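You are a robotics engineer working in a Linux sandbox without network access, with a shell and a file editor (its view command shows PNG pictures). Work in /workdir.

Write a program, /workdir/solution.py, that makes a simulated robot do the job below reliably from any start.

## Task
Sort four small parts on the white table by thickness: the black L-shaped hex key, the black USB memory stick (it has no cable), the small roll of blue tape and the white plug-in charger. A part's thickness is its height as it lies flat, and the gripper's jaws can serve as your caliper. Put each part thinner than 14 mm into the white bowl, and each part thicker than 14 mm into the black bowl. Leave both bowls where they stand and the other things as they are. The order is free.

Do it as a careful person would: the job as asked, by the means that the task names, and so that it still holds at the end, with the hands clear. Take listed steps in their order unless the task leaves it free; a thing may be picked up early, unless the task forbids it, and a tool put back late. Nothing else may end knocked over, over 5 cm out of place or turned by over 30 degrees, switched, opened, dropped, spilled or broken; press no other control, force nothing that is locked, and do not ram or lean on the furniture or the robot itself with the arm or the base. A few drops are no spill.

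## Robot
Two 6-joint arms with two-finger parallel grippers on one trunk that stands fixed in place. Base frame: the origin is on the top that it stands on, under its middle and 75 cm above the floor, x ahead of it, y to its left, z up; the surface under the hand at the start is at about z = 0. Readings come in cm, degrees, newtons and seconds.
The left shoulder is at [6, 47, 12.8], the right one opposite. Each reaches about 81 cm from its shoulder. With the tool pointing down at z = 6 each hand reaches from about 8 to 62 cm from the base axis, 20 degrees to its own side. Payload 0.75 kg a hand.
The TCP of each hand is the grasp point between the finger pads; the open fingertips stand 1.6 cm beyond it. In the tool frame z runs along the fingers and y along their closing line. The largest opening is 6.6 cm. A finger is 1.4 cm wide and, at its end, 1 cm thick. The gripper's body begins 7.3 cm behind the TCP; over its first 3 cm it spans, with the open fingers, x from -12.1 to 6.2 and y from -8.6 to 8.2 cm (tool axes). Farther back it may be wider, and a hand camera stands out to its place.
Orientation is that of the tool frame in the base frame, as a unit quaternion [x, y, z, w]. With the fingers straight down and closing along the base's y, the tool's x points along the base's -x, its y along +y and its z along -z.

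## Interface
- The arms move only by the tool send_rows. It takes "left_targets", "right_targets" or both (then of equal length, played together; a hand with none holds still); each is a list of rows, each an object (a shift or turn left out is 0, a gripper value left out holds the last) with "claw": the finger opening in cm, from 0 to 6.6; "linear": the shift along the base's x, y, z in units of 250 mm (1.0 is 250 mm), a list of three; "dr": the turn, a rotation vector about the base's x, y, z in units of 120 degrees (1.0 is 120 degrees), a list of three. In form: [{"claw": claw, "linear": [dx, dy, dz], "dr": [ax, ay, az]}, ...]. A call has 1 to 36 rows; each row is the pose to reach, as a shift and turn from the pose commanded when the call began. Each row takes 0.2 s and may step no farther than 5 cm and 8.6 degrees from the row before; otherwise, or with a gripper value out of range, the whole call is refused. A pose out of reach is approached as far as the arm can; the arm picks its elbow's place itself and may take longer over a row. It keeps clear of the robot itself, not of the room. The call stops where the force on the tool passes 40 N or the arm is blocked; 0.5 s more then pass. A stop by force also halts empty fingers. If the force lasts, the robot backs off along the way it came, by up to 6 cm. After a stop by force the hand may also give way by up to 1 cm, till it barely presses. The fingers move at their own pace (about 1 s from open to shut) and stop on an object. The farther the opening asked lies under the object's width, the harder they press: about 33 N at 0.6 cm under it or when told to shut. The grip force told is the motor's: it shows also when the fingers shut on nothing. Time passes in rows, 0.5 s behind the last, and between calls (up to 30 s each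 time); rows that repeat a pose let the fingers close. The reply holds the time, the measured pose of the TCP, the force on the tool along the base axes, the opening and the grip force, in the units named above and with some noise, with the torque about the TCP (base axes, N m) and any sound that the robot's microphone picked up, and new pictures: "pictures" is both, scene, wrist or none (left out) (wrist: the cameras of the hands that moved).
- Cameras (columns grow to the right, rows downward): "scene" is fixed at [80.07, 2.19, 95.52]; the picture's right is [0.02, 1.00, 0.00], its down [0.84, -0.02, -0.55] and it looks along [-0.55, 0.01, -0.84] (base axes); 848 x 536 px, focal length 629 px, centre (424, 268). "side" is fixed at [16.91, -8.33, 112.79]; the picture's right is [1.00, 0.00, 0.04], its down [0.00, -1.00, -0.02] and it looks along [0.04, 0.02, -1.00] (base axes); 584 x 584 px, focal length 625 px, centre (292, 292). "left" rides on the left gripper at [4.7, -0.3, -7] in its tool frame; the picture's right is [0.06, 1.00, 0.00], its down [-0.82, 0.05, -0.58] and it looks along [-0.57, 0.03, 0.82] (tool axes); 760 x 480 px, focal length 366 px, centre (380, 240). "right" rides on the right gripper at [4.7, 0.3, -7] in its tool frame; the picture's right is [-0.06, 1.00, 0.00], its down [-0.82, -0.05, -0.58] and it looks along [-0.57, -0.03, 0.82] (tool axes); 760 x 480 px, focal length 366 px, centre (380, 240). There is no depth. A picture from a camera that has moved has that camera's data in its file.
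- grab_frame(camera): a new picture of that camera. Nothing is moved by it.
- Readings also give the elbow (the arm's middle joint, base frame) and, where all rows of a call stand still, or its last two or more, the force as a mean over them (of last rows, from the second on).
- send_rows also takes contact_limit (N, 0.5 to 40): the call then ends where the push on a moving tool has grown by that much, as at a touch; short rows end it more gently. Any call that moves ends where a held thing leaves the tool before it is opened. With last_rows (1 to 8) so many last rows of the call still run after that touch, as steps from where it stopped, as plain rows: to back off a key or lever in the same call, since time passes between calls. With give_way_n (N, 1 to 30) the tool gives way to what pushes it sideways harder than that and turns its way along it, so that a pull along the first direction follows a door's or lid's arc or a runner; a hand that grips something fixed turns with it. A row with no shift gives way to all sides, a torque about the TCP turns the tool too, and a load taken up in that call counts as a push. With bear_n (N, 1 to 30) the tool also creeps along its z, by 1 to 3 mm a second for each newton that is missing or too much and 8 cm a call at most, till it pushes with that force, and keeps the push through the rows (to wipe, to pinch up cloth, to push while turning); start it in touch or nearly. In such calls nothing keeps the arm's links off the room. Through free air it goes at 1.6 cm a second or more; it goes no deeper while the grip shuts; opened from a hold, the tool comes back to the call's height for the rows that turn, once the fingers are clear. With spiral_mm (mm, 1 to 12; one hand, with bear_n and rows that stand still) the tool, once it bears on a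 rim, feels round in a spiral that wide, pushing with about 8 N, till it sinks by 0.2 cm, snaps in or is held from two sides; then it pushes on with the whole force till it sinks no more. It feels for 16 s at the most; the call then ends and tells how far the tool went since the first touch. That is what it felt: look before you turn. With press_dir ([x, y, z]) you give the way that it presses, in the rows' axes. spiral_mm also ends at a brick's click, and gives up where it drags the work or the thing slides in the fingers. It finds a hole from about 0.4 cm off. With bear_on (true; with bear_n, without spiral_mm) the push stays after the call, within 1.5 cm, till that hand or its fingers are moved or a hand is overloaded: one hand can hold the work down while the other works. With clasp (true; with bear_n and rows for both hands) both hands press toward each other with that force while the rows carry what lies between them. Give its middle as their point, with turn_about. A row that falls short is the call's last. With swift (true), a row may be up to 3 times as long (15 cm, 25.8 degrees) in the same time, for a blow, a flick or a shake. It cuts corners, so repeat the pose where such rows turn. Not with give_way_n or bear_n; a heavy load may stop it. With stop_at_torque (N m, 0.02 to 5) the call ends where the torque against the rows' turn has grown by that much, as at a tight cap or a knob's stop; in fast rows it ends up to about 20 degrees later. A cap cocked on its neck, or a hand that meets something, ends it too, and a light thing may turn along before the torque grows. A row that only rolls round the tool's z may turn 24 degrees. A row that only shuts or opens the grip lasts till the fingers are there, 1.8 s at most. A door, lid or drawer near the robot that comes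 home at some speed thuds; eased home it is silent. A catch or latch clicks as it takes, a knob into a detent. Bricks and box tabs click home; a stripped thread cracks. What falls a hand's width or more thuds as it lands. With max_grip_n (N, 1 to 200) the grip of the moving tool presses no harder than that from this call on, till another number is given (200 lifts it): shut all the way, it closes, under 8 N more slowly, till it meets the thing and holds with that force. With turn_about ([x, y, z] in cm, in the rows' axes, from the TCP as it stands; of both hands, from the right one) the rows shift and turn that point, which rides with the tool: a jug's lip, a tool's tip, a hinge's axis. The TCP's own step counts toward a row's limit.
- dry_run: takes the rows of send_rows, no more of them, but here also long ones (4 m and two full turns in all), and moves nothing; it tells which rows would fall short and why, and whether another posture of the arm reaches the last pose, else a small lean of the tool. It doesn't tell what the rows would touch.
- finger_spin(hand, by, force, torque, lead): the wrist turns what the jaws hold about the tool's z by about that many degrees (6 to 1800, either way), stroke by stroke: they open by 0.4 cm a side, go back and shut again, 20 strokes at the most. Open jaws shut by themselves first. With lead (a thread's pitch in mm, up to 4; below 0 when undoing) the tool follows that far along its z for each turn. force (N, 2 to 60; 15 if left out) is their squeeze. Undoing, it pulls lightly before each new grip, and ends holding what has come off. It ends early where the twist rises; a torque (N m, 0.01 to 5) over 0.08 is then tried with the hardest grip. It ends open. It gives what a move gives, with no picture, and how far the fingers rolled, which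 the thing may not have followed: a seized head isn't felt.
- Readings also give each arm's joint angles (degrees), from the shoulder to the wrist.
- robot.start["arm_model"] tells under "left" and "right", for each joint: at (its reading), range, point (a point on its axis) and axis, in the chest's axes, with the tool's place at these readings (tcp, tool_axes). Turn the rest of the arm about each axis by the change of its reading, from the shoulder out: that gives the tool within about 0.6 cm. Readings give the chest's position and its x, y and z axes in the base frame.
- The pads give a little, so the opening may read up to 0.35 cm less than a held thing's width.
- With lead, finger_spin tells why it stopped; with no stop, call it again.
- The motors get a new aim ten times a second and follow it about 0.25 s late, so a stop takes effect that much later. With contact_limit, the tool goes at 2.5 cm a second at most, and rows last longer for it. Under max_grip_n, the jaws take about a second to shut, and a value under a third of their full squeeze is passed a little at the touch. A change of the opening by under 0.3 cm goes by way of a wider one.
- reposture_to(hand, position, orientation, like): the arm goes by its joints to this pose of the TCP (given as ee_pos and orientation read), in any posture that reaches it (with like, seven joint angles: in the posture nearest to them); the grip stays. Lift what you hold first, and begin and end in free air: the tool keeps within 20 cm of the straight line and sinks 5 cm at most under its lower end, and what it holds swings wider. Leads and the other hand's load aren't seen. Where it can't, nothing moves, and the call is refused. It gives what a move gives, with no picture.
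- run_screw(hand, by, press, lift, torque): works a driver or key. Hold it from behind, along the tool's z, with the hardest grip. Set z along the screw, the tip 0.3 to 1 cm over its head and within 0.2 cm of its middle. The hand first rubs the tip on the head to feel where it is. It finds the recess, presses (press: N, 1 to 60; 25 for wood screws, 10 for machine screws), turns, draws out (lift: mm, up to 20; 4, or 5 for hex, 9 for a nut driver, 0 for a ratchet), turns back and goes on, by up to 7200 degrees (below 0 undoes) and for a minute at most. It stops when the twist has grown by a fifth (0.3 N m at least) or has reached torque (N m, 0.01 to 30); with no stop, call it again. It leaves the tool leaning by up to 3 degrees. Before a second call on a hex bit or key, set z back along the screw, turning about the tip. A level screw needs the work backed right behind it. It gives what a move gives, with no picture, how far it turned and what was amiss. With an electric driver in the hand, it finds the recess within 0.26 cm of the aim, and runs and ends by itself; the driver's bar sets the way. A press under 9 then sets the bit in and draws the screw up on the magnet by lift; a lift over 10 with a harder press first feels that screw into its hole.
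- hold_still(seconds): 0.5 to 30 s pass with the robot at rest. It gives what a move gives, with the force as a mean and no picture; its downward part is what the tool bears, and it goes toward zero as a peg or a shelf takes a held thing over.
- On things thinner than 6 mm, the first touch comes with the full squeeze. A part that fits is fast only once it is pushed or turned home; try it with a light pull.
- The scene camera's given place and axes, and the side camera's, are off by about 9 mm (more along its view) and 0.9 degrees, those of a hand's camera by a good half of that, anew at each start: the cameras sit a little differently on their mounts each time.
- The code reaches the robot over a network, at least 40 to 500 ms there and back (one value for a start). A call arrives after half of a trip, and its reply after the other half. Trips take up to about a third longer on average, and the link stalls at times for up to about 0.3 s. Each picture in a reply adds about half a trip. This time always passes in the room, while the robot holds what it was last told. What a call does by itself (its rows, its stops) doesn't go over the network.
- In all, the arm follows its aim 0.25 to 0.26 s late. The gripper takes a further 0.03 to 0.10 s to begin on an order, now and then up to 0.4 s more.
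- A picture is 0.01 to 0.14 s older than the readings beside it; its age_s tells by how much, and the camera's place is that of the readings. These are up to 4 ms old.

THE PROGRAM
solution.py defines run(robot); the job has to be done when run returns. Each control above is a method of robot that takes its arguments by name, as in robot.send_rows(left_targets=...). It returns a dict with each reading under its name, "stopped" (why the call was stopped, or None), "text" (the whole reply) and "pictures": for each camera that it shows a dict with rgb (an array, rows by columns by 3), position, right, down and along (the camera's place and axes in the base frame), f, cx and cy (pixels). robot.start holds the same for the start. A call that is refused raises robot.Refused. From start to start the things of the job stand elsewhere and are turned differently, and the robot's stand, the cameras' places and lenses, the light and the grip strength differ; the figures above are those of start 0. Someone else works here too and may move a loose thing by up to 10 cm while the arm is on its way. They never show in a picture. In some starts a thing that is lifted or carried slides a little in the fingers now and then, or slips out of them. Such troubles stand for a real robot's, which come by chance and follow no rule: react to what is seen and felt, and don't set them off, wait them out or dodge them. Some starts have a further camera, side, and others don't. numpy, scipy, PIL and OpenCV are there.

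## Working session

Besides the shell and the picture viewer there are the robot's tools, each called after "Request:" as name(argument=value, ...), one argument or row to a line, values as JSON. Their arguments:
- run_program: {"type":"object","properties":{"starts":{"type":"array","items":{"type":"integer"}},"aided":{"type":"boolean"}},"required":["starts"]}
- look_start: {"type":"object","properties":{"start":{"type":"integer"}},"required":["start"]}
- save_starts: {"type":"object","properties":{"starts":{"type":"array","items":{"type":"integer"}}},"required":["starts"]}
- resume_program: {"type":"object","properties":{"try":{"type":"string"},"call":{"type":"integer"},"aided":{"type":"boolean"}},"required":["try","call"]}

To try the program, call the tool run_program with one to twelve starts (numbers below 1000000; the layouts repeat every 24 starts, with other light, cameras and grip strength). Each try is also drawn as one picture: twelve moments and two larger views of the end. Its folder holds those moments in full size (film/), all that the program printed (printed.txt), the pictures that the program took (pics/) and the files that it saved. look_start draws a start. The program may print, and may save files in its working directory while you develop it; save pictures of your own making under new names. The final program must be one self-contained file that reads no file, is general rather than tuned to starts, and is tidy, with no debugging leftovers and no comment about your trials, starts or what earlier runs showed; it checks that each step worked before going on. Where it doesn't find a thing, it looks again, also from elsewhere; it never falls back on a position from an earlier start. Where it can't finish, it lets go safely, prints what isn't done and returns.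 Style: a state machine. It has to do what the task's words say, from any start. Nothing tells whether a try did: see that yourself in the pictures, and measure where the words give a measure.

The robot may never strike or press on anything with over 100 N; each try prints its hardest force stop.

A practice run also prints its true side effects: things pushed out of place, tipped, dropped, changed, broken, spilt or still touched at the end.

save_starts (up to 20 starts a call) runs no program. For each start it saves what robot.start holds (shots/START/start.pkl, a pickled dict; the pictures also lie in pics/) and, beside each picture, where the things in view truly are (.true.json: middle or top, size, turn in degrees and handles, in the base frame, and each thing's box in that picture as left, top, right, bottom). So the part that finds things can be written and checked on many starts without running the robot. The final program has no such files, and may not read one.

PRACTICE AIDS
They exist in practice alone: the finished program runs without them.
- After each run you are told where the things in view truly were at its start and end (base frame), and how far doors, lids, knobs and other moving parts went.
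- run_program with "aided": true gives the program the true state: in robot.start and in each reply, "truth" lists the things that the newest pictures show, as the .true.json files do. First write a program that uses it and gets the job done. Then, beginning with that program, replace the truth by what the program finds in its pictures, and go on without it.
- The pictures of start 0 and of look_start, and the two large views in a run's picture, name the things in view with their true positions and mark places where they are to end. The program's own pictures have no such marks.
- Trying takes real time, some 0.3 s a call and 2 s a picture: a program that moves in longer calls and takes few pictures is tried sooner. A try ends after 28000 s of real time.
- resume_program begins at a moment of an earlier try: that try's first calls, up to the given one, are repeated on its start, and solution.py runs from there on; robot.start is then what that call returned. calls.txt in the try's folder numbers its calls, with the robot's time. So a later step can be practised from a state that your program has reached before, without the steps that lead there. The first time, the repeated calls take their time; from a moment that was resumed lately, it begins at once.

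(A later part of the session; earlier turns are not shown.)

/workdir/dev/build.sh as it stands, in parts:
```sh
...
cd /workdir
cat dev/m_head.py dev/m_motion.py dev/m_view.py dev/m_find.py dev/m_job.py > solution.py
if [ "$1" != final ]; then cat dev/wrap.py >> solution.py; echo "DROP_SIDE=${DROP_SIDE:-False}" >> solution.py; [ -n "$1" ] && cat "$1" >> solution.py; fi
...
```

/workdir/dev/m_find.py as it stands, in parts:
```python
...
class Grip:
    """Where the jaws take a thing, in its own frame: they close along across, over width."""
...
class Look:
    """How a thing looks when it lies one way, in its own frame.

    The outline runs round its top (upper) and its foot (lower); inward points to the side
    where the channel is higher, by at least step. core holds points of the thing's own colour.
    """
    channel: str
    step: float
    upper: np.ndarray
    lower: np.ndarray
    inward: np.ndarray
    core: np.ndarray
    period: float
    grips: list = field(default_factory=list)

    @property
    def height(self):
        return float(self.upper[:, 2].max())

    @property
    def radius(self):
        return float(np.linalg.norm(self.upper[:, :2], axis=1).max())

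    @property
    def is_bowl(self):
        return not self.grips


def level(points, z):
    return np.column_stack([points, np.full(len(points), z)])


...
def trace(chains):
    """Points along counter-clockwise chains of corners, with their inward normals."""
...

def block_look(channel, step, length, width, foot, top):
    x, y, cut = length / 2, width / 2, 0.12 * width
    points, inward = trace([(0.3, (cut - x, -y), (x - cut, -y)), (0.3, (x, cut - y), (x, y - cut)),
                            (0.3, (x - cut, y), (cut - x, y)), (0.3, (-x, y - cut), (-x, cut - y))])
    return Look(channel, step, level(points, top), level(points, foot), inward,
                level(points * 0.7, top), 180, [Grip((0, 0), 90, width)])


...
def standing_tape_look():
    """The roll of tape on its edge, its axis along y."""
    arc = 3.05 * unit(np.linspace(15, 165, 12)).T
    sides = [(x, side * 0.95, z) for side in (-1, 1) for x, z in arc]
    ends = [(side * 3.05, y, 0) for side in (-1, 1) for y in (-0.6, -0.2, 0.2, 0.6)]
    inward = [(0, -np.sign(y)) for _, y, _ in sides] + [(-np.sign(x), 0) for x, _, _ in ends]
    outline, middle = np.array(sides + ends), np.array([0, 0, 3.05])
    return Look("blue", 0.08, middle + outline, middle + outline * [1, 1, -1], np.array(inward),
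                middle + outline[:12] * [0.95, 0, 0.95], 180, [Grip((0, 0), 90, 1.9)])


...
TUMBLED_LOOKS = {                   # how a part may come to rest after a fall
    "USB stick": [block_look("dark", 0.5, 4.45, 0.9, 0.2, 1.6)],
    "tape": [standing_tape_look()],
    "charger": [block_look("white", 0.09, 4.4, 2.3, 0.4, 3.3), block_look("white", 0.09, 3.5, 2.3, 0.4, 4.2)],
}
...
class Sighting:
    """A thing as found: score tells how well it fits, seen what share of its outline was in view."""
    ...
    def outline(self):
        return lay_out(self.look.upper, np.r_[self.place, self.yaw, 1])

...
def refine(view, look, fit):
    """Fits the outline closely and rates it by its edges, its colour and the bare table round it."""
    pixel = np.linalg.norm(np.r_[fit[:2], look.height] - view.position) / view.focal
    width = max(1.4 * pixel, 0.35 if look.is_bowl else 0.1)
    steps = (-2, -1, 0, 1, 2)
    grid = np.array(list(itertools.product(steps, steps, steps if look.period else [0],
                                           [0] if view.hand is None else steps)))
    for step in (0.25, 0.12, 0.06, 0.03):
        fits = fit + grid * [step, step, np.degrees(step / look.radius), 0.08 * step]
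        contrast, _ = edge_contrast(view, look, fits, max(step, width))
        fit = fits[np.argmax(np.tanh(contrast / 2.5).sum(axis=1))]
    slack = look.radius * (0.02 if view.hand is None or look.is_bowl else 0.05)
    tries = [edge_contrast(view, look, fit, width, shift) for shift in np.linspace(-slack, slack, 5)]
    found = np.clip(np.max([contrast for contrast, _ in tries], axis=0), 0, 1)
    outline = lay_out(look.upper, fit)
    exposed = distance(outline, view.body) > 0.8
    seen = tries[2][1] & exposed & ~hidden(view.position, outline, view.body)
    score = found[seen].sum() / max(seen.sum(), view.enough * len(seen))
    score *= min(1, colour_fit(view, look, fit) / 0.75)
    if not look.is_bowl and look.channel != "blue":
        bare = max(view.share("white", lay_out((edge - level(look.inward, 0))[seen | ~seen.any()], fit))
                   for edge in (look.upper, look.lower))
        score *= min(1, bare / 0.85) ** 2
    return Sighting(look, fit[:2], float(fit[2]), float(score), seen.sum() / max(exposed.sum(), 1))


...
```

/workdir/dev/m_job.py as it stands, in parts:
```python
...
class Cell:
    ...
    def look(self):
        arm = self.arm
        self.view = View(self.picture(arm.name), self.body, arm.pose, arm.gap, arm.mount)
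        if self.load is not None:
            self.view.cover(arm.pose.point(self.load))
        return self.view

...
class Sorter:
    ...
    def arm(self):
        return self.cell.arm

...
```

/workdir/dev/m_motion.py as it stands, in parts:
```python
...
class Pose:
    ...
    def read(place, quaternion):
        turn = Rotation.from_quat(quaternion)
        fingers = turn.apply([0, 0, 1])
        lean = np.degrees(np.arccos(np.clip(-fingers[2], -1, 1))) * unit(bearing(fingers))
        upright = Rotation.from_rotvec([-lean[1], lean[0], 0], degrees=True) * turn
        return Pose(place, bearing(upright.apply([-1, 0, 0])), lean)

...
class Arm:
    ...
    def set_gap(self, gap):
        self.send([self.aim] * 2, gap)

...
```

```bash
cd /workdir && cat dev/m_job.py
```

```text
# --------------------------------------------------------------------------------------
# Planning and looking
# --------------------------------------------------------------------------------------

PARTS = ("charger", "tape", "USB stick", "hex key")
LIMIT = 1.4                         # thinner parts go into the white bowl, thicker into the black
TABLE = ((29, -4), (35, 54))        # the middle and the half sizes of the area within reach
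CRUISE, HIGH = 16.0, 29.0           # the TCP's height on the way, and for a wide view
HOVER = 2.6                         # the fingertips over a part, for the last look
MARGIN, AMPLE = 2.3, 3.8            # the room round the hand that will just do, and that surely does
FARTHEST = 72.0                     # from a shoulder to a bowl that its hand can still serve
TILTS = list(itertools.product((0, 12, -12, 24, -24, 35, -35), (0, 9, -9, 18, -18)))   # along, across


@dataclass
class Bowl:
    rim: float
    height: float
    floor: float
    inner_foot: float

    def outside(self, place):
        return Post(place, self.rim - 2.5, self.rim, self.height)

    def wall(self, place):
        return Post(place, self.inner_foot, self.rim - 0.4, self.height, hollow=True)


BOWLS = {"white bowl": Bowl(7.5, 6.8, 1.1, 3.6), "black bowl": Bowl(8.55, 7.0, 0.7, 5.0)}


def bowl_for(thickness):
    return "white bowl" if thickness < LIMIT else "black bowl"


@dataclass
class Grasp:
    """One way to take a part, wherever it lies."""
    arm: Arm
    grip: Grip
    turn: float
    tilt: tuple
    gap: float

    @property
    def rise(self):
        """How high the upper fingertip meets the part when the lower one has touched the table."""
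        return (self.gap + self.grip.width) / 2 * np.sin(np.radians(abs(self.tilt[1])))

    def pose(self, sighting, height):
        """The hand with its fingertips at this height, over the grip."""
        yaw = sighting.yaw + self.grip.across + self.turn
        pose = Pose(np.zeros(3), yaw, np.array(self.tilt, float) @ spin(yaw))
        return pose.shifted(np.r_[sighting.point(self.grip.point), height] - pose.point(TIPS))


class Cell:
    """The robot at its table: what is known to stand where, and how to get about and look."""

    def __init__(self, robot):
        self.robot = robot
        self.arms = [Arm(robot, "left"), Arm(robot, "right")]
        self.arm = self.arms[0]     # the arm at work; the other one is parked
        self.body = robot_body([arm.shoulder for arm in self.arms])
        self.looks = dict(LOOKS)    # how each thing may look by now
        self.known = {}             # each thing's latest sighting
        self.load = None            # the held part's outline (tool frame)
        self.view = None            # the latest view from a hand
        self.fixed_views = []

    def bowl_at(self, place):
        """The name of the bowl that this place lies in, if any."""
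        return next((name for name, bowl in BOWLS.items()
                     if name in self.known and apart(place, self.known[name].place) < bowl.rim - 1.5), None)

    def ground(self, place):
        name = self.bowl_at(place)
        return BOWLS[name].floor if name else 0.0

    def bowl_obstacles(self, place):
        return [(bowl.wall if name == self.bowl_at(place) else bowl.outside)(self.known[name].place)
                for name, bowl in BOWLS.items() if name in self.known]

    def room(self, poses, gap):
        """For each pose, the room between the hand and the robot's own body."""
        return clearance(poses, hand_points(gap), self.body)

    def tightness(self, poses, gap):
        return np.maximum(0, MARGIN - self.room(poses, gap))

    def route(self, arm, goal, shun=None):
        """Waypoints up, across and down to the goal, round the mast and not over the bowl to shun."""
        def via(x, y):
            roll, z = (arm.roll(up) + arm.roll(over)) / 2, (up.place[2] + over.place[2]) / 2
            return arm.eased(Pose([x, y, z], arm.heading(np.array([x, y])) + roll))

        def trouble(poses):
            strain = sum(max(0, arm.stretch(pose) - REACH - 1) for pose in poses)
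            crossing = sum(max(0, BOWLS[shun].rim + 5 - apart(pose.place, self.known[shun].place))
                           for pose in poses) if shun in self.known else 0
            return 10 * (self.tightness(poses, MAX_GAP).sum() + strain) + 2 * crossing

        def cost(waypoints):
            poses = arm.path(waypoints)
            return trouble(poses) + len(poses)

        up, over = arm.eased(arm.aim.at_least(CRUISE)), arm.eased(goal.at_least(CRUISE))
        routes = [[up, over]]
        if trouble(arm.path(routes[0])) > trouble([up, over]) + 1:
            routes += [[up, via(x, y), over] for x in (14, 21, 28, 36, 44) for y in range(-36, 37, 9)]
        return min(routes, key=cost) + [goal]

    def in_reach(self, arm, goal, gap):
        """The robot judges by the present opening, so where the room is tight that is set first."""
        self.use(arm)
        if self.load is None and self.room([goal], MAX_GAP)[0] < AMPLE and abs(arm.gap - gap) > 0.3:
            arm.set_gap(gap)
        return arm.can_reach(self.route(arm, goal), gap)

    def travel(self, goal, gap=None, shun=None):
        """Goes to the goal; the fingers move only once the hand is up."""
        arm = self.arm
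        if apart(arm.aim.place, goal.place) < 5 and abs(wrap(goal.yaw - arm.aim.yaw)) < 25:
            arm.move(goal, gap=gap, step=2.5)
            return
        up, *across = self.route(arm, goal, shun)
        if up.place[2] > arm.aim.place[2] + 1:
            arm.move(up, step=3.0)
        arm.move(*across, gap=gap, step=4.0 if self.load is None else 3.0)

    def park(self):
        self.travel(Pose([30, self.arm.shoulder[1], 28], 0), gap=MAX_GAP)

    def use(self, arm):
        if arm is not self.arm:
            self.park()
            self.arm = arm

    def picture(self, camera):
        return self.robot.grab_frame(camera=camera)["pictures"][camera]

    def look(self):
        arm = self.arm
        self.view = View(self.picture(arm.name), self.body, arm.pose, arm.gap, arm.mount)
        if self.load is not None:
            self.view.cover(arm.pose.point(self.load))
        return self.view

    def calibrate(self):
        """Parks both arms and finds out where their cameras truly sit."""
        for self.arm in self.arms:
            views = [View(self.robot.start["pictures"][self.arm.name], self.body, self.arm.pose, self.arm.gap)]
            self.park()
            self.arm.mount = find_mount(views + [self.look()])

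    def overlook(self):
        """Takes new pictures with the fixed cameras, with an empty hand out of their way."""
        if self.load is None:
            self.park()
        self.fixed_views = [View(self.picture(camera), self.body)
                            for camera in ("scene", "side") if camera in self.robot.start["pictures"]]

    def leads(self, name, least=0.45):
        """Where the fixed cameras suggest that the thing is, the likeliest place first."""
        def rating(sighting):
            return sighting.score * min(1, sighting.seen / 0.7)

        def support(lead):
            return rating(lead) / 10 + sum(
                max((rating(other) ** 2 for other in sightings if apart(other.place, lead.place) < 5), default=0)
                for sightings in found)

        found = [search(view, self.looks[name], *TABLE) for view in self.fixed_views]
        leads = []
        for lead in sorted(itertools.chain(*found), key=support, reverse=True):
            if rating(lead) > least and all(apart(lead.place, other.place) > 5 for other in leads):
                leads.append(lead)
        return leads

    def arm_cost(self, arm, bowl):
        """How ill the arm suits work that ends at this bowl."""
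        distance = apart(arm.shoulder, self.known[bowl].place) if bowl in self.known else 0
        return 0.15 * max(0, distance - 52) + 12 * (distance > FARTHEST) + 0.5 * (arm is not self.arm)

    def look_at(self, place, height, bowl, shun=None):
        """Brings a hand camera over the place and takes a picture there."""
        options = []
        for arm, roll, back in itertools.product(self.arms if self.load is None else [self.arm],
                                                 (0, 45, -45, 90, -90, 135, -135), (0.25 * height, 0)):
            yaw = arm.heading(place) + roll
            pose = arm.eased(Pose(np.r_[place - back * unit(yaw), height], yaw))
            blind = hidden(pose.point(LENS), level(place + circle(4, 12), 1), self.body).mean()
            cost = (3 * self.tightness([pose], MAX_GAP)[0] + 4 * blind + np.linalg.norm(pose.lean) / 10
                    + abs(roll) / 90 + (back == 0) + self.arm_cost(arm, bowl))
            if arm.stretch(pose) <= REACH:
                options.append((cost, arm, pose))
        for _, arm, pose in sorted(options, key=lambda option: option[0])[:6]:
            if self.in_reach(arm, pose, MAX_GAP):
                self.travel(pose, MAX_GAP if self.load is None else None, shun)
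                return self.look()
        return None

    def spot(self, name, place, height, bowl, shun=None):
        """Looks for the thing round the place; what is not seen plainly gets a second, closer look."""
        for _ in range(2):
            view = self.look_at(place, height, bowl, shun)
            found = search(view, self.looks[name], place, height * np.ones(2)) if view else []
            if not found or found[0].score < 0.62:
                return False
            best = found[0]
            if best.plain and height == CRUISE and apart(best.place, place) < 7:
                self.known[name] = best
                return True
            place, height = best.place, CRUISE
        return False

    def places_to_search(self, name):
        """Places and heights to look from: where it was last, fresh leads, then all over the table."""
        if name in self.known:
            yield self.known[name].place, CRUISE
            yield self.known[name].place, HIGH
        self.overlook()
        for lead in self.leads(name)[:4]:
            yield lead.place, CRUISE
        for y in (-34, -14, 8, 30):
            for x in (14, 32, 50):
                yield np.array([x, y], float), HIGH

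    def find(self, name, bowl, shun=None):
        """Finds the thing with a hand camera; bowl is where the hand has to go afterwards."""
        if not any(self.spot(name, place, height, bowl, shun) for place, height in self.places_to_search(name)):
            self.known.pop(name, None)
            raise Setback(f"the {name} was not found")

    def follow(self, part, reach):
        """Looks at the part again from where the hand is; tells whether it lies within reach of its place."""
        view, last = self.look(), self.known[part]
        for name in BOWLS:
            if apart(self.known[name].place, last.place) < 18:
                bowl = track(view, self.known[name], 3.0)
                if bowl.score > 0.85:
                    self.known[name] = bowl
        near = track(view, last, reach)
        if near.score > 0.93 and near.seen > 0.72:
            self.known[part] = near
            return True
        found = search(view, self.looks[part], last.place, (13, 13))
        if found and found[0].plain and found[0].score > near.score + 0.05:
            self.known[part] = found[0]
            return False
        if near.score < 0.62:
            raise Setback(f"the {part} is no longer in sight")
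        self.known[part] = near
        return True

    def vantage(self, pose, gap):
        """A pose and opening that show more of a part: farther back and wide open, if there is room."""
        for back in (2.4, 1.2, 0):
            backed = self.arm.eased(pose.shifted(np.r_[-back * unit(pose.yaw), 0]))
            if self.room([backed], MAX_GAP)[0] > AMPLE:
                return backed, MAX_GAP
        return self.arm.eased(pose), gap

    def grasp_cost(self, grasp, sighting):
        """What speaks against the grasp from the room round it."""
        arm, ground = grasp.arm, self.ground(sighting.place)
        poses = [grasp.pose(sighting, ground + height) for height in (0, 4, 9)]
        if arm.stretch(poses[1]) > REACH + 1 or abs(arm.roll(poses[0])) > MAX_ROLL:
            return np.inf
        to_bowls = clearance(poses, hand_points(grasp.gap), self.bowl_obstacles(sighting.place)).min()
        feet = np.array([(x, side * (grasp.gap / 2 + y), TIPS[2])
                         for x in (-0.9, 0, 0.9) for y in (0, 0.7, 1.4) for side in (-1, 1)])
        feet = poses[0].point(feet)
        feet = feet[np.linalg.norm(feet[:, :2] - sighting.place, axis=1) > 2.0 * (sighting.look.period == 0)]
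        pixels = self.view.project(feet)
        cluttered = np.mean(self.view.sees(pixels) & (sample(self.view.masks["white"], pixels) < 0.5))
        blind = hidden(poses[1].point(LENS), sighting.outline[::4], self.body).mean()
        return (4 * self.tightness(poses + [arm.eased(poses[0].at_least(CRUISE))], grasp.gap).max()
                + 3 * max(0, 1.6 - to_bowls) + 8 * cluttered + 3 * blind + abs(arm.roll(poses[0])) / 120
                + 0.3 * max(0, arm.stretch(poses[1]) - REACH + 3))

    def grasps(self, part, bowl, failed):
        """Grasps from best to worst; the room round one is weighed only once it could be the next."""
        def own_cost(grasp):
            repeated = sum(grasp.grip is other.grip and grasp.turn == other.turn for other in failed)
            return (grasp.grip.cost + abs(grasp.tilt[0]) / 12 + abs(grasp.tilt[1]) / 5 + 1.5 * repeated
                    + grasp.grip.width + 2.3 - grasp.gap + self.arm_cost(grasp.arm, bowl))

        sighting = self.known[part]
        grasps = [Grasp(arm, grip, turn, tilt, grip.width + play) for arm, grip, turn, tilt, play
                  in itertools.product(self.arms, sighting.look.grips, (90, -90), TILTS, (2.3, 1.5))]
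        queue = sorted((own_cost(grasp), False, number) for number, grasp in enumerate(grasps)
                       if grasp.rise < 0.6 * sighting.look.height + 0.1)
        while queue and np.isfinite(queue[0][0]):
            cost, weighed, number = heapq.heappop(queue)
            if weighed:
                yield grasps[number]
            else:
                heapq.heappush(queue, (cost + self.grasp_cost(grasps[number], sighting), True, number))

    def plan_grasp(self, part, bowl, failed):
        """The best grasp that the robot can reach; those like one that failed count as worse."""
        sighting = self.known[part]
        for grasp in itertools.islice(self.grasps(part, bowl, failed), 40):
            if self.in_reach(grasp.arm, grasp.pose(sighting, self.ground(sighting.place) - 0.6), grasp.gap):
                return grasp
        raise Setback(f"no grasp of the {part} is in reach")

    def plan_release(self, name, pile):
        """The pose that holds the load low in the bowl, over what lies there; None if out of reach."""
        arm, bowl, centre = self.arm, BOWLS[name], self.known[name].place
        heading = arm.heading(centre)
        points = np.r_[hand_points(arm.gap + 2), self.load]
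        for lean in range(0, 43, 6):
            pose = Pose(np.zeros(3), heading, lean * unit(heading))
            load = pose.point(self.load)
            middle = (load.min(axis=0) + load.max(axis=0))[:2] / 2
            pose = pose.shifted(np.r_[centre - middle, bowl.floor + pile + 0.5 - load[:, 2].min()])
            while clearance([pose], points, [bowl.wall(centre)])[0] < 0.8:
                pose = pose.raised(0.4)
            if arm.stretch(pose) < REACH - 1 and arm.can_reach([pose], arm.gap + 2):
                return pose
        return None


# --------------------------------------------------------------------------------------
# The state machine
# --------------------------------------------------------------------------------------

MAX_ATTEMPTS = 7


class State(Enum):
    SURVEY = auto()
    CHOOSE = auto()
    FIND = auto()
    APPROACH = auto()
    FEEL_TOP = auto()
    STRADDLE = auto()
    SEIZE = auto()
    CARRY = auto()
    RELEASE = auto()
    SET_DOWN = auto()
    CONFIRM = auto()
    RECOVER = auto()
    INSPECT = auto()
    FINISH = auto()
    END = auto()


class Sorter:
    """Each state is the method of its name: it does one step, checks it and returns the next state."""

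    def __init__(self, robot):
        self.cell = Cell(robot)
        self.part = None
        self.grasp = None
        self.top = None                 # the fingertips' height on the part's top
        self.readings = {part: [] for part in PARTS}
        self.thickness = {}
        self.failed = []                # grasps that did not work out
        self.attempts = Counter()
        self.done = set()
        self.areas = Counter()          # how much of each colour each bowl has shown
        self.inspections = 0

    def run(self):
        state = State.SURVEY
        while state is not State.END:
            try:
                state = getattr(self, state.name.lower())()
            except Setback as setback:
                print(f"{state.name.lower()}: {setback}")
                self.attempts[state] += 1
                stuck = state in (State.SURVEY, State.RECOVER, State.INSPECT) and self.attempts[state] > 3
                state = State.FINISH if stuck else State.SURVEY if state is State.SURVEY else State.RECOVER

    @property
    def arm(self):
        return self.cell.arm

    @property
    def sighting(self):
        return self.cell.known[self.part]

    @property
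    def bowl(self):
        """The part's bowl; until it is measured, the one that its looks suggest."""
        return bowl_for(self.thickness.get(self.part, LOOKS[self.part][0].height))

    @property
    def wrong_bowl(self):
        return next(name for name in BOWLS if name != self.bowl)

    def holding(self):
        return self.cell.load is not None and self.arm.gap > min(0.4 * self.grasp.grip.width, 0.6)

    def check_hold(self):
        if not self.holding():
            raise Setback(f"the {self.part} slipped out")

    def over_part(self, height):
        ground = self.cell.ground(self.sighting.place)
        return self.grasp.pose(self.sighting, ground + self.sighting.look.height + height)

    def note_thickness(self, reading):
        """Takes a reading that fits the picture or repeats an earlier one; any other is taken again."""
        repeats = any(abs(reading - earlier) < 0.15 for earlier in self.readings[self.part])
        self.readings[self.part].append(reading)
        if reading < 0.2 or not (repeats or abs(reading - self.sighting.look.height) < 0.45):
            raise Setback(f"doubtful reading of {10 * reading:.0f} mm for the {self.part}")
        self.thickness[self.part] = reading
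        print(f"{self.part}: {10 * reading:.0f} mm thick, for the {self.bowl}")

    def survey(self):
        cell = self.cell
        if not cell.fixed_views:
            cell.calibrate()
        cell.overlook()
        for name in LOOKS:
            for lead in cell.leads(name)[:1]:
                cell.known[name] = lead
        for name in BOWLS:
            cell.find(name, name)
        return State.CHOOSE

    def choose(self):
        left = [part for part in PARTS if part not in self.done and self.attempts[part] < MAX_ATTEMPTS]
        if not left:
            return State.INSPECT
        self.part = min(left, key=lambda part: self.attempts[part] // 3)
        return State.FIND

    def find(self):
        self.attempts[self.part] += 1
        for name in BOWLS:
            if name not in self.cell.known:
                self.cell.find(name, name)
        self.cell.find(self.part, self.bowl)
        if self.part in self.thickness and self.cell.bowl_at(self.sighting.place) == self.bowl:
            self.done.add(self.part)
            return State.CHOOSE
        return State.APPROACH

    def approach(self):
        """Comes down over the part in two stages, and begins anew if it turns out to lie elsewhere."""
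        cell, self.top = self.cell, None
        for _ in range(4):
            self.grasp = cell.plan_grasp(self.part, self.bowl, self.failed)
            cell.travel(*cell.vantage(self.over_part(7.0), self.grasp.gap))
            planned = cell.grasp_cost(self.grasp, self.sighting)
            if not cell.follow(self.part, 3.0) or cell.grasp_cost(self.grasp, self.sighting) > planned + 2.5:
                continue
            self.arm.move(self.arm.eased(self.over_part(6.5)), self.over_part(HOVER), gap=self.grasp.gap, step=1.2)
            if cell.follow(self.part, 1.5):
                slim = self.grasp.grip.width < 1
                return State.STRADDLE if slim or self.part in self.thickness else State.FEEL_TOP
            self.arm.move(self.arm.aim.raised(4.5))
        raise Setback(f"the {self.part} does not stay in one place")

    def feel_top(self):
        """The first half of a depth measure: the shut jaws rest on the part's top."""
        self.arm.set_gap(0)
        self.top = self.arm.touch(self.over_part(0))
        self.arm.move(self.arm.eased(self.over_part(6.5)), step=1.5)
        self.arm.move(self.over_part(HOVER), gap=self.grasp.gap, step=1.0)
        if self.cell.follow(self.part, 1.5):
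            return State.STRADDLE
        raise Setback(f"the {self.part} has moved")

    def straddle(self):
        """The second half: the open jaws go down round the part and rest on the table."""
        table = self.arm.touch(self.over_part(-self.sighting.look.height))
        if self.top is not None:
            self.note_thickness(self.top - table)
        return State.SEIZE

    def seize(self):
        """Shuts the jaws; the hex key's shaft is as high as it is wide, so they read its thickness."""
        arm, width = self.arm, self.grasp.grip.width
        arm.set_gap(0)
        if not max(0.15, width - 0.7) < arm.gap < width + 0.7:
            raise Setback(f"the jaws stopped at {10 * arm.gap:.0f} mm on the {self.part}")
        if self.part not in self.thickness:
            self.note_thickness(arm.gap)
        outline = self.sighting.outline
        corners = np.r_[outline, level(outline[:, :2], arm.pose.tip_height(arm.gap))]
        self.cell.load = (corners - arm.pose.place) @ arm.pose.axes
        arm.move(arm.aim.raised(3.5), step=1.0)
        self.check_hold()
        return State.CARRY

    def carry(self):
        if apart(self.arm.shoulder, self.cell.known[self.bowl].place) > FARTHEST + 3:
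            return State.SET_DOWN
        self.cell.find(self.bowl, self.bowl, shun=self.wrong_bowl)
        self.check_hold()
        return State.RELEASE

    def release(self):
        arm = self.arm
        pile = sum(self.thickness[part] for part in self.done if bowl_for(self.thickness[part]) == self.bowl)
        pose = self.cell.plan_release(self.bowl, pile)
        if pose is None:
            return State.SET_DOWN
        arm.move(arm.eased(pose.at_least(CRUISE - 1.5)), step=2.0)
        arm.move(pose.raised(1.5), step=1.5)
        arm.nudge(pose)
        self.check_hold()
        self.let_go()
        return State.CONFIRM

    def let_go(self):
        arm = self.arm
        self.cell.load = None
        self.cell.looks[self.part] = LOOKS[self.part] + TUMBLED_LOOKS.get(self.part, [])
        self.cell.known[self.part] = Sighting(self.sighting.look, arm.pose.place[:2], 0)
        arm.set_gap(max(arm.gap, self.grasp.grip.width) + 1.9)
        arm.move(arm.eased(arm.aim.at_least(CRUISE)), step=2.0)

    def set_down(self):
        """Lays the part on a free spot that both arms reach."""
        def room(spot):
            others = [apart(spot, sighting.place) - sighting.look.radius
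                      for name, sighting in cell.known.items() if name != self.part]
            return min(others + [8.0]) - 0.1 * abs(spot[1])

        cell, arm = self.cell, self.arm
        spot = max(itertools.product((16, 20, 24, 28), range(-12, 13, 4)), key=room)
        yaw = arm.heading(np.array(spot))
        pose = Pose([*spot, 0], yaw, np.array(self.grasp.tilt, float) @ spin(yaw))
        pose = pose.raised(-pose.point(cell.load)[:, 2].min())
        cell.travel(pose.raised(3.0), shun=self.wrong_bowl)
        arm.touch(pose)
        self.let_go()
        return State.CHOOSE

    def confirm(self):
        """The part is in its bowl if that shows more of the part's colour than it did before."""
        cell, channel = self.cell, self.sighting.look.channel
        cell.find(self.bowl, self.bowl)
        area = area_in_bowl(cell.view, cell.known[self.bowl], channel)
        if area > self.areas[self.bowl, channel] + 2.0:
            self.areas[self.bowl, channel] = area
            self.done.add(self.part)
        else:
            print(f"the {self.part} does not show in the {self.bowl}")
        return State.CHOOSE

    def recover(self):
        """Gets the hand clear after a setback, and finds out what became of a carried part."""
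        cell, arm = self.cell, self.arm
        if cell.load is not None:
            arm.set_gap(0)
        if self.holding():
            self.attempts["load"] += 1
            arm.move(arm.eased(arm.aim.at_least(CRUISE)), step=2.0)
            return State.CARRY if self.attempts["load"] % 3 else State.SET_DOWN
        if cell.load is not None:
            near_bowl = self.bowl in cell.known and apart(arm.pose.place, cell.known[self.bowl].place) < 18
            self.let_go()
            return State.CONFIRM if near_bowl else State.CHOOSE
        if arm.aim.place[2] < CRUISE - 1:
            self.failed.append(self.grasp)
            if arm.gap > 0.1:
                arm.set_gap(max(arm.gap, self.grasp.gap))
            arm.move(arm.eased(arm.aim.at_least(CRUISE)), step=2.0)
        return State.CHOOSE

    def inspect(self):
        """Makes sure that no part that counts as sorted still lies on the table."""
        cell = self.cell
        self.inspections += 1
        cell.overlook()
        for part in sorted(self.done):
            bowl = bowl_for(self.thickness[part])
            for lead in cell.leads(part, least=0.85)[:2]:
                if (cell.bowl_at(lead.place) is None and cell.spot(part, lead.place, CRUISE, bowl)
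                        and cell.bowl_at(cell.known[part].place) != bowl):
                    self.done.remove(part)
                    return State.CHOOSE if self.inspections < 3 else State.FINISH
        return State.FINISH

    def finish(self):
        try:
            if self.holding():
                self.set_down()
            self.cell.park()
        except Setback as setback:
            print(f"finish: {setback}")
        left = [part for part in PARTS if part not in self.done]
        print("not done: " + ", ".join(left) if left else "all four parts are sorted")
        return State.END


def run(robot):
    Sorter(robot).run()
```

```bash
cd /workdir && cat dev/wrap.py dev/x_drop.py dev/ev_t.py dev/res.py dev/lib.py && sed -n 1,80p dev/ev_fixed.py
```

```text
# ---- development wrapper (never part of the final file) ----
import pickle as _pk, time as _tm
def run(robot):
    LOG=[]; TR=[]; T={t['name']:t for t in robot.start.get('truth',[])}
    NM={'hex key':'hex key','USB stick':'usb stick','tape':'insulating tape','charger':'usb charger','white bowl':'cereal bowl','black bowl':'takeout bowl'}
    class R:
        start=robot.start; Refused=robot.Refused; n=0; t=0
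        def __getattr__(s,k):
            f=getattr(robot,k)
            def g(**kw):
                r=f(**kw); R.n+=1; R.t=r.get('time_s',R.t)
                for t in r.get('truth') or []: T[t['name']]=t
                if k=='dry_run' and 'fall short' in r['text']: TR.append('    dry: '+r['text'][:160])
                if k=='send_rows':
                    h=S.cell.arm.name
                    TR.append('      #%d t%.0f %s %s g%.2f F%s %s'%(R.n,R.t,h[0],np.round(r[h+'_ee_pos'],2).tolist(),r[h+'_finger_gap'],np.round(r[h+'_force']).tolist(),r['stopped'] or ''))
                    if 'sound' in r['text'] or 'thud' in r['text']: TR.append('    SOUND '+[l for l in r['text'].split('\n') if 'sound' in l or 'thud' in l][0][:200])
                return r
            return g
    if DROP_SIDE: R.start=dict(robot.start,pictures={k:v for k,v in robot.start['pictures'].items() if k!='side'})
    S=Sorter(R()); c=S.cell
    pic=c.picture
    def picture(cam):
        p=pic(cam); a=c.arm
        LOG.append(dict(i=len(LOG),tag=cur[0],part=S.part,cam=cam,pic=dict(p,rgb=cv2.imencode('.png',p['rgb'])[1]),truth=dict(T),pose=(a.reply[a.name+'_ee_pos'],a.reply[a.name+'_orientation']),gap=a.gap,mount=a.mount,load=c.load,found=[]))
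        return p
    c.picture=picture; cur=['']
    se=search
    def search2(view,looks,*a,**k):
        name=next(n for n in LOOKS if LOOKS[n][0] is looks[0])
        f=se(view,looks,*a,**k); t=T.get(NM[name])
        tp=np.array(t['centre'][:2])+np.array({'hex key':[0,-1.5],'USB stick':[-.65,0],'charger':[-.75,0]}.get(name,[0,0]))@spin(t['yaw']) if t else np.zeros(2)
        TR.append('    p%d %s %s: '%(len(LOG)-1,'wrist' if view.hand else 'fixed',name)+' '.join('[L%d %.2f s%.2f e%s]'%([l is x.look for l in looks].index(True),x.score,x.seen,np.round(x.place-tp,1).tolist()) for x in f[:2]))
        if view.hand and f: LOG[-1]['found'].append((name,f[0].outline,f[0].score))
        return f
    globals()['search']=search2
    tk=track
    def track2(view,last,reach):
        x=tk(view,last,reach)
        TR.append('    p%d track %s: [%.2f s%.2f d%s]'%(len(LOG)-1,last.look.channel+('B' if last.look.is_bowl else ''),x.score,x.seen,np.round(x.place-last.place,1).tolist()))
        if not last.look.is_bowl: LOG[-1]['found'].append(('t',x.outline,x.score))
        return x
    globals()['track']=track2
    sb=area_in_bowl
    def sb2(view,bowl,part):
        x=sb(view,bowl,part); TR.append('    p%d inbowl %s %.1f'%(len(LOG)-1,part,x)); return x
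    globals()['area_in_bowl']=sb2
    for st in State:
        n=st.name.lower()
        if hasattr(S,n):
            def w(f=getattr(S,n),n=n):
                cur[0]=n; TR.append('%s %s #%d t%.0f'%(n.upper(),S.part,R.n,R.t))
                try: r=f()
                except Setback as e: TR.append('  SETBACK %s'%e); raise
                if n=='approach': g=S.grasp; TR.append('    grasp %s pt%s roll%.0f tilt%s gap%.1f cost%.1f'%(g.arm.name,np.round(g.grip.point,1).tolist(),g.arm.roll(g.arm.aim),g.tilt,g.gap,c.grasp_cost(g,S.sighting)))
                return r
            setattr(S,n,w)
    t0=_tm.process_time()
    try: S.run()
    finally:
        _pk.dump(LOG,open('log.pkl','wb')); open('trace.txt','w').write('\n'.join(TR)+'\n')
        print('cpu %.0f pics %d'%(_tm.process_time()-t0,len(LOG)))

# drop harness: lets parts fall from the carrying height, to see how they land and how the program recovers
import random as _rd
_seize=Sorter.seize
def _seize2(self):
    r=_seize(self)
    n=self.__dict__.setdefault('drops',Counter()); n[self.part]+=1
    if n[self.part]<=DROPS.get(self.part,0):
        a=self.arm; rnd=_rd.Random(int(1000*a.pose.place[0])+n[self.part])
        p=a.eased(a.aim.at_least(rnd.uniform(8,16)))
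        tip=rnd.uniform(0,TIP)*unit(rnd.uniform(0,360))
        q=a.eased(Pose(p.place+np.r_[3*unit(bearing(np.array([22,-5])-p.place[:2])),0],p.yaw,p.lean+tip))
        try:
            a.move(p); a.move(q); a.set_gap(a.gap+2.0); a.move(p)
        except Setback as e: print('harness',e)
        raise Setback('dropped by the harness')
    return r
Sorter.seize=_seize2
DROPS={'charger':2,'tape':2,'USB stick':2,'hex key':1}; TIP=40; MAX_ATTEMPTS=6
from lib import *
from ev_fixed import N,tpos
# all wrist views in which a part is within 10 cm of the line of sight: best fit with all looks
for a in sys.argv[1:]:
    run,name=a.split(':'); looks=LOOKS[name]+TUMBLED_LOOKS.get(name,[]); out=[]
    for e in load(run):
        t=e['truth'][N[name]]
        if e['cam'] in('left','right'):
            P=Pose.read(*e['pose'])
            if apart(P.place,t['centre'])>12 or e['load'] is not None or e['part']!=name: continue
            v=View(e['pic'],BODY,P,e['gap'],e['mount']); f=search(v,looks,np.array(t['centre'][:2]),(12,12))
        elif e['part']==name: v=View(e['pic'],BODY); f=search(v,looks,*TABLE)
        else: continue
        out.append('%d%s z%.1f h%.0f '%(e['i'],e['cam'][:2],t['centre'][2],v.position[2])+' '.join('[L%d %.2f s%.2f e%.1f]'%([l is x.look for l in looks].index(True),x.score,x.seen,apart(x.place,t['centre'])) for x in f[:2]))
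    print(a,*out[:22],sep='\n  ')
import sys,glob,re,pickle,numpy as np
for d in sorted(glob.glob('runs/%s_start*'%sys.argv[1]),key=lambda s:int(s.split('start')[1])):
    L=[l.strip() for l in open(d+'/printed.txt')]
    th=[re.search(r'(\d+) mm thick',l).group(1) for l in L if 'mm thick' in l]
    rest=[l.replace('; the commanded pose is now the measured one','').replace('a move ended early: ','').replace('(the readings are from after the stop)','')[:110] for l in L if 'mm thick' not in l and l!='all four parts are sorted']
    print(d[5:],'/'.join(th),'OK' if 'all four parts are sorted' in L else 'FAIL',' | '.join(rest))
import sys,os; sys.path.insert(0,'/workdir/dev')
from data import *
for _n in ('head','motion','view','find','job'):
    if os.path.exists(f'/workdir/dev/m_{_n}.py'): exec(compile(open(f'/workdir/dev/m_{_n}.py').read(),f'm_{_n}.py','exec'))
BODY=robot_body([np.array([6,47,12.8]),np.array([6,-47,12.8])])
def views(run):
    L=load(run); mount={}
    for h in('left','right'):
        E=[e for e in L if e['cam']==h and e['gap']>6.4][:2]
        if E: mount[h]=find_mount([View(e['pic'],BODY,Pose.read(*e['pose']),e['gap']) for e in E])
    for e in L:
        if e['cam'] in('left','right'): yield e,View(e['pic'],BODY,Pose.read(*e['pose']),e['gap'],mount[e['cam']])
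        else: yield e,View(e['pic'],BODY)
_search=search
def search(view,name,*a,**k): return _search(view,LOOKS[name] if isinstance(name,str) else name,*a,**k)
from lib import *
import time
N={'hex key':'hex key','USB stick':'usb stick','tape':'insulating tape','charger':'usb charger','white bowl':'cereal bowl','black bowl':'takeout bowl'}
def tpos(n,t):
    c=np.array(t['centre'][:2]); off={'hex key':[0,-1.5],'USB stick':[-.65,0],'charger':[-.75,0]}.get(n,[0,0])
    return c+np.array(off)@spin(t['yaw'])
if __name__=='__main__':
  res={n:[] for n in N}; t0=time.time()
  kinds=sys.argv[3].split(',') if len(sys.argv)>3 else list(N)
  for s in range(int(sys.argv[1]),int(sys.argv[2])):
    st=pickle.load(open(f'shots/{s}/start.pkl','rb'))
    T={t['name']:t for c in('scene','side') for t in json.load(open(f'shots/{s}/pics/000_{c}.true.json'))['things']}
    for c in('scene','side'):
        v=View(st['pictures'][c],BODY)
        for n in kinds:
            S=search(v,n,(29,-2),(35,48))
            p=tpos(n,T[N[n]]); good=[x for x in S if np.linalg.norm(x.place-p)<5]; bad=[x for x in S if np.linalg.norm(x.place-p)>=5]
            res[n].append((s,c,good[0].score if good else 0,bad[0].score if bad else 0,np.linalg.norm(good[0].place-p) if good else 0,bad[0].place.round() if bad else None))
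  print(time.time()-t0)
  for n in kinds:
    r=res[n]; g=np.array([x[2] for x in r]); b=np.array([x[3] for x in r]); e=np.array([x[4] for x in r])
    print(n,'true',np.percentile(g,[0,10,25,50]).round(2),'false',np.percentile(b,[50,75,90,100]).round(2),'err',np.percentile(e,[50,90,100]).round(1))
    print('   ',[(x[0],x[1],round(x[2],2),round(x[3],2),x[5].tolist() if x[5] is not None else None) for x in r if x[2]<x[3]+.05 or x[2]<.6])
```

View /workdir/start0/pics/000_scene.png

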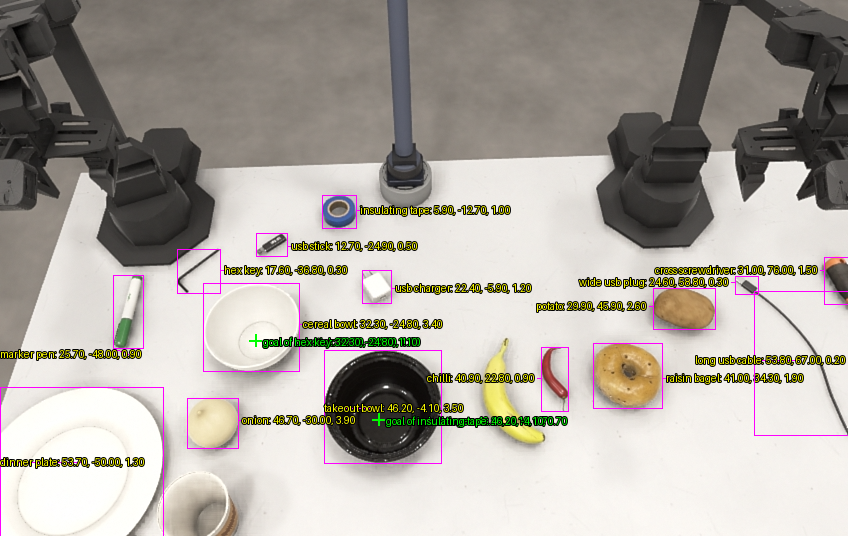

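```bash
cd /workdir && python3 - <<'E'
import re
p='dev/m_find.py'; s=open(p).read()
s=s.replace('''    where the channel is higher, by at least step. core holds points of the thing's own colour.
    """''','''    where the channel is higher, by at least step. core holds points of the thing's own colour.
    doubt is taken off the score of a way to lie that is rare.
    """''')
s=s.replace('''    grips: list = field(default_factory=list)

''','''    grips: list = field(default_factory=list)
    doubt: float = 0.0

''')
s=s.replace('''def block_look(channel, step, length, width, foot, top):
    x, y, cut = length / 2, width / 2, 0.12 * width
    points, inward = trace([(0.3, (cut - x, -y), (x - cut, -y)), (0.3, (x, cut - y), (x, y - cut)),
                            (0.3, (x - cut, y), (cut - x, y)), (0.3, (-x, y - cut), (-x, cut - y))])
    return Look(channel, step, level(points, top), level(points, foot), inward,
                level(points * 0.7, top), 180, [Grip((0, 0), 90, width)])
''','''def block_look(channel, step, length, width, foot, top, doubt=0.0):
    """A box. A slim one's ends count for more, as they tell it from a piece of the key's shaft."""
    x, y, cut = length / 2, width / 2, 0.12 * width
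    close = 0.3 if width > 1 else 0.08
    points, inward = trace([(0.3, (cut - x, -y), (x - cut, -y)), (close, (x, cut - y), (x, y - cut)),
                            (0.3, (x - cut, y), (cut - x, y)), (close, (-x, y - cut), (-x, cut - y))])
    return Look(channel, step, level(points, top), level(points, foot), inward,
                level(points * 0.7, top), 180, [Grip((0, 0), 90, width)], doubt)
''')
s=s.replace('''middle + outline[:12] * [0.95, 0, 0.95], 180, [Grip((0, 0), 90, 1.9)])''','''middle + outline[:12] * [0.95, 0, 0.95], 180, [Grip((0, 0), 90, 1.9)], 0.04)''')
s=s.replace('''    "USB stick": [block_look("dark", 0.5, 4.45, 0.9, 0.2, 1.6)],''','''    "USB stick": [block_look("dark", 0.5, 4.45, 0.9, 0.2, 1.6, 0.04)],''')
s=s.replace('''    "charger": [block_look("white", 0.09, 4.4, 2.3, 0.4, 3.3), block_look("white", 0.09, 3.5, 2.3, 0.4, 4.2)],''','''    "charger": [block_look("white", 0.09, 4.4, 2.3, 0.4, 3.3, 0.04),
                block_look("white", 0.09, 3.5, 2.3, 0.4, 4.2, 0.06)],''')
s=s.replace('''    return Sighting(look, fit[:2], float(fit[2]), float(score), seen.sum() / max(exposed.sum(), 1))''','''    return Sighting(look, fit[:2], float(fit[2]), float(score) - look.doubt, seen.sum() / max(exposed.sum(), 1))''')
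open(p,'w').write(s)
p='dev/m_job.py'; s=open(p).read()
s=s.replace('''        arm.set_gap(0)
        if not max(0.15, width - 0.7) < arm.gap < width + 0.7:''','''        arm.set_gap(0)
        slack = 1.6 if self.part in self.thickness else 0.7        # a part that has fallen may lie any way up
        if not max(0.15, width - slack) < arm.gap < width + slack:''')
open(p,'w').write(s)
E
cd dev; export OMP_NUM_THREADS=1; (cd /workdir; python3 dev/ev_fixed.py 0 20 > /tmp/f1.txt 2>&1 & python3 dev/ev_fixed.py 20 40 > /tmp/f2.txt 2>&1; wait; cat /tmp/f1.txt /tmp/f2.txt); cd /workdir; for d in runs/016*; do echo $d; cat $d/printed.txt | cut -c1-100 | sort | uniq -c | sort -rn | head -8; done
```

```text
133.01874494552612
hex key true [0.87 0.99 1.   1.  ] false [0.53 0.55 0.61 0.93] err [0.9 2.6 4.1]
    []
USB stick true [0.95 0.96 0.98 1.  ] false [0.38 0.65 0.85 0.86] err [0.9 2.5 3.7]
    []
tape true [0.75 1.   1.   1.  ] false [0.   0.   0.   0.19] err [1.  2.5 3.7]
    []
charger true [0.   0.85 0.95 0.99] false [0.43 0.59 0.67 0.71] err [0.9 2.9 3.7]
    [(14, 'scene', 0, 0.59, [-3.0, 36.0]), (19, 'scene', 0.47, 0.4, [36.0, 17.0])]
white bowl true [0.   0.64 0.83 0.87] false [0.47 0.51 0.61 0.93] err [1.  2.7 3.9]
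    [(0, 'scene', 0.98, 0.93, [64.0, -29.0]), (6, 'scene', 0.47, 0.54, [-2.0, -4.0]), (11, 'side', 0.45, 0.48, [40.0, 35.0]), (14, 'scene', 0.37, 0.51, [25.0, 41.0]), (16, 'side', 0, 0.46, [1.0, -1.0]), (17, 'scene', 0.68, 0.68, [29.0, -9.0])]
black bowl true [0.64 0.81 0.91 0.95] false [0.68 0.72 0.77 0.91] err [1.2 2.7 3.6]
    [(1, 'side', 0.64, 0.77, [19.0, 41.0]), (12, 'side', 0.68, 0.68, [6.0, 43.0]), (13, 'side', 0.85, 0.82, [6.0, -45.0])]
129.706960439682
hex key true [0.51 0.98 1.   1.  ] false [0.54 0.55 0.64 0.95] err [1.2 2.4 4.5]
    [(27, 'scene', 0.51, 0.95, [14.0, -21.0])]
USB stick true [0.91 0.96 0.98 1.  ] false [0.29 0.74 0.83 0.98] err [1.2 2.3 4.9]
    [(23, 'scene', 1.0, 0.98, [2.0, 37.0])]
tape true [0.99 1.   1.   1.  ] false [0.   0.   0.   0.36] err [1.1 2.3 3.8]
    []
charger true [0.09 0.78 0.97 1.  ] false [0.47 0.62 0.69 0.77] err [1.2 2.6 4.2]
    [(23, 'scene', 0.37, 0.7, [50.0, -30.0]), (25, 'side', 0.09, 0.18, [-5.0, -38.0]), (35, 'scene', 0.74, 0.77, [41.0, -11.0])]
white bowl true [0.57 0.77 0.82 0.88] false [0.47 0.58 0.63 0.79] err [1.1 2.8 4.8]
    [(29, 'scene', 0.57, 0.68, [24.0, -3.0])]
black bowl true [0.6  0.81 0.89 0.96] false [0.68 0.72 0.75 0.82] err [1.3 2.6 4.5]
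    [(25, 'side', 0.69, 0.68, [7.0, -43.0]), (31, 'side', 0.6, 0.68, [8.0, -43.0]), (36, 'side', 0.7, 0.66, [25.0, 35.0])]
runs/016_start12
      7 seize: dropped by the harness
      4 find: the tape was not found
      1 the hex key does not show in the white bowl
      1 tape: 19 mm thick, for the black bowl
      1 not done: tape
      1 hex key: 5 mm thick, for the white bowl
      1 cpu 60 pics 117
      1 charger: 23 mm thick, for the black bowl
runs/016_start15
      6 seize: dropped by the harness
      4 approach: a move ended early: out of reach
      3 find: the USB stick was not found
      2 approach: no grasp of the USB stick is in reach
      1 the hex key does not show in the white bowl
      1 tape: 18 mm thick, for the black bowl
      1 not done: charger, USB stick
      1 hex key: 5 mm thick, for the white bowl
runs/016_start16
      7 seize: dropped by the harness
      1 tape: 19 mm thick, for the black bowl
      1 hex key: 5 mm thick, for the white bowl
      1 cpu 40 pics 56
      1 charger: 23 mm thick, for the black bowl
      1 all four parts are sorted
      1 USB stick: 8 mm thick, for the white bowl
runs/016_start17
      6 seize: dropped by the harness
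      5 find: the charger was not found
      1 the hex key does not show in the white bowl
      1 tape: 19 mm thick, for the black bowl
      1 not done: charger
      1 hex key: 5 mm thick, for the white bowl
      1 cpu 121 pics 158
      1 charger: 24 mm thick, for the black bowl
```

```bash
cd /workdir && grep -h "    grasp " runs/01[356]*/trace.txt | sed 's/.*tilt/tilt/' | awk '{c=$NF; sub("cost","",c); print c, $0}' | sort -rn | head -24; grep -h "    grasp " runs/01[356]*/trace.txt | wc -l; grep -n "SETBACK\|^[A-Z]\|grasp " runs/016_start15/trace.txt | sed -n 20,75p | cut -c1-120
```

```text
3.0 tilt(24, -9) gap5.8 cost3.0
2.1 tilt(12, 0) gap5.8 cost2.1
2.0 tilt(12, 0) gap3.6 cost2.0
1.5 tilt(0, 0) gap2.8 cost1.5
1.4 tilt(0, 0) gap2.8 cost1.4
1.2 tilt(0, 0) gap4.1 cost1.2
1.2 tilt(0, 0) gap2.8 cost1.2
1.1 tilt(0, 0) gap4.1 cost1.1
1.1 tilt(-12, 0) gap2.8 cost1.1
1.0 tilt(0, 0) gap4.1 cost1.0
1.0 tilt(-12, 9) gap4.1 cost1.0
0.8 tilt(0, 0) gap5.8 cost0.8
0.8 tilt(0, 0) gap5.8 cost0.8
0.7 tilt(0, 0) gap5.8 cost0.7
0.7 tilt(0, 0) gap5.8 cost0.7
0.7 tilt(0, 0) gap5.8 cost0.7
0.7 tilt(0, 0) gap5.8 cost0.7
0.7 tilt(0, 0) gap4.1 cost0.7
0.7 tilt(0, 0) gap4.1 cost0.7
0.7 tilt(0, 0) gap4.1 cost0.7
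0.7 tilt(0, 0) gap4.1 cost0.7
0.7 tilt(0, 0) gap4.1 cost0.7
0.7 tilt(0, 0) gap3.6 cost0.7
0.7 tilt(0, 0) gap2.8 cost0.7
98
119:FIND charger #96 t114
132:APPROACH charger #112 t133
140:  SETBACK a move ended early: out of reach
141:RECOVER charger #120 t142
144:CHOOSE charger #122 t144
145:FIND tape #122 t144
148:APPROACH tape #125 t148
154:    grasp left pt[1.2, 2.1] roll53 tilt(0, 0) gap3.6 cost0.4
155:FEEL_TOP tape #131 t155
172:STRADDLE tape #147 t171
186:SEIZE tape #160 t184
194:  SETBACK dropped by the harness
195:RECOVER tape #166 t193
199:CHOOSE tape #169 t197
200:FIND tape #169 t197
203:APPROACH tape #172 t200
209:    grasp left pt[2.4, 0.0] roll-9 tilt(0, 0) gap3.6 cost0.1
210:STRADDLE tape #178 t206
226:SEIZE tape #193 t220
234:  SETBACK dropped by the harness
235:RECOVER tape #199 t228
239:CHOOSE tape #202 t233
240:FIND tape #202 t233
243:APPROACH tape #205 t234
248:    grasp left pt[2.3, 0.8] roll8 tilt(0, 0) gap3.6 cost0.1
249:STRADDLE tape #210 t239
264:SEIZE tape #224 t252
267:CARRY tape #226 t255
271:RELEASE tape #230 t259
277:CONFIRM tape #236 t268
281:CHOOSE tape #239 t269
282:FIND USB stick #239 t269
286:APPROACH USB stick #243 t278
292:    grasp right pt[0, 0] roll-145 tilt(0, 0) gap4.1 cost1.2
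293:FEEL_TOP USB stick #249 t287
310:STRADDLE USB stick #265 t304
324:SEIZE USB stick #278 t317
332:  SETBACK dropped by the harness
333:RECOVER USB stick #284 t325
337:CHOOSE USB stick #287 t329
338:FIND USB stick #287 t329
379:  SETBACK the USB stick was not found
380:RECOVER USB stick #344 t412
381:CHOOSE USB stick #344 t412
382:FIND USB stick #344 t412
422:APPROACH USB stick #399 t489
423:  SETBACK no grasp of the USB stick is in reach
424:RECOVER USB stick #399 t489
425:CHOOSE USB stick #399 t489
426:FIND hex key #399 t489
430:APPROACH hex key #403 t497
438:  SETBACK the hex key is no longer in sight
439:RECOVER hex key #408 t502
442:CHOOSE hex key #410 t506
443:FIND hex key #410 t506
446:APPROACH hex key #413 t508
```

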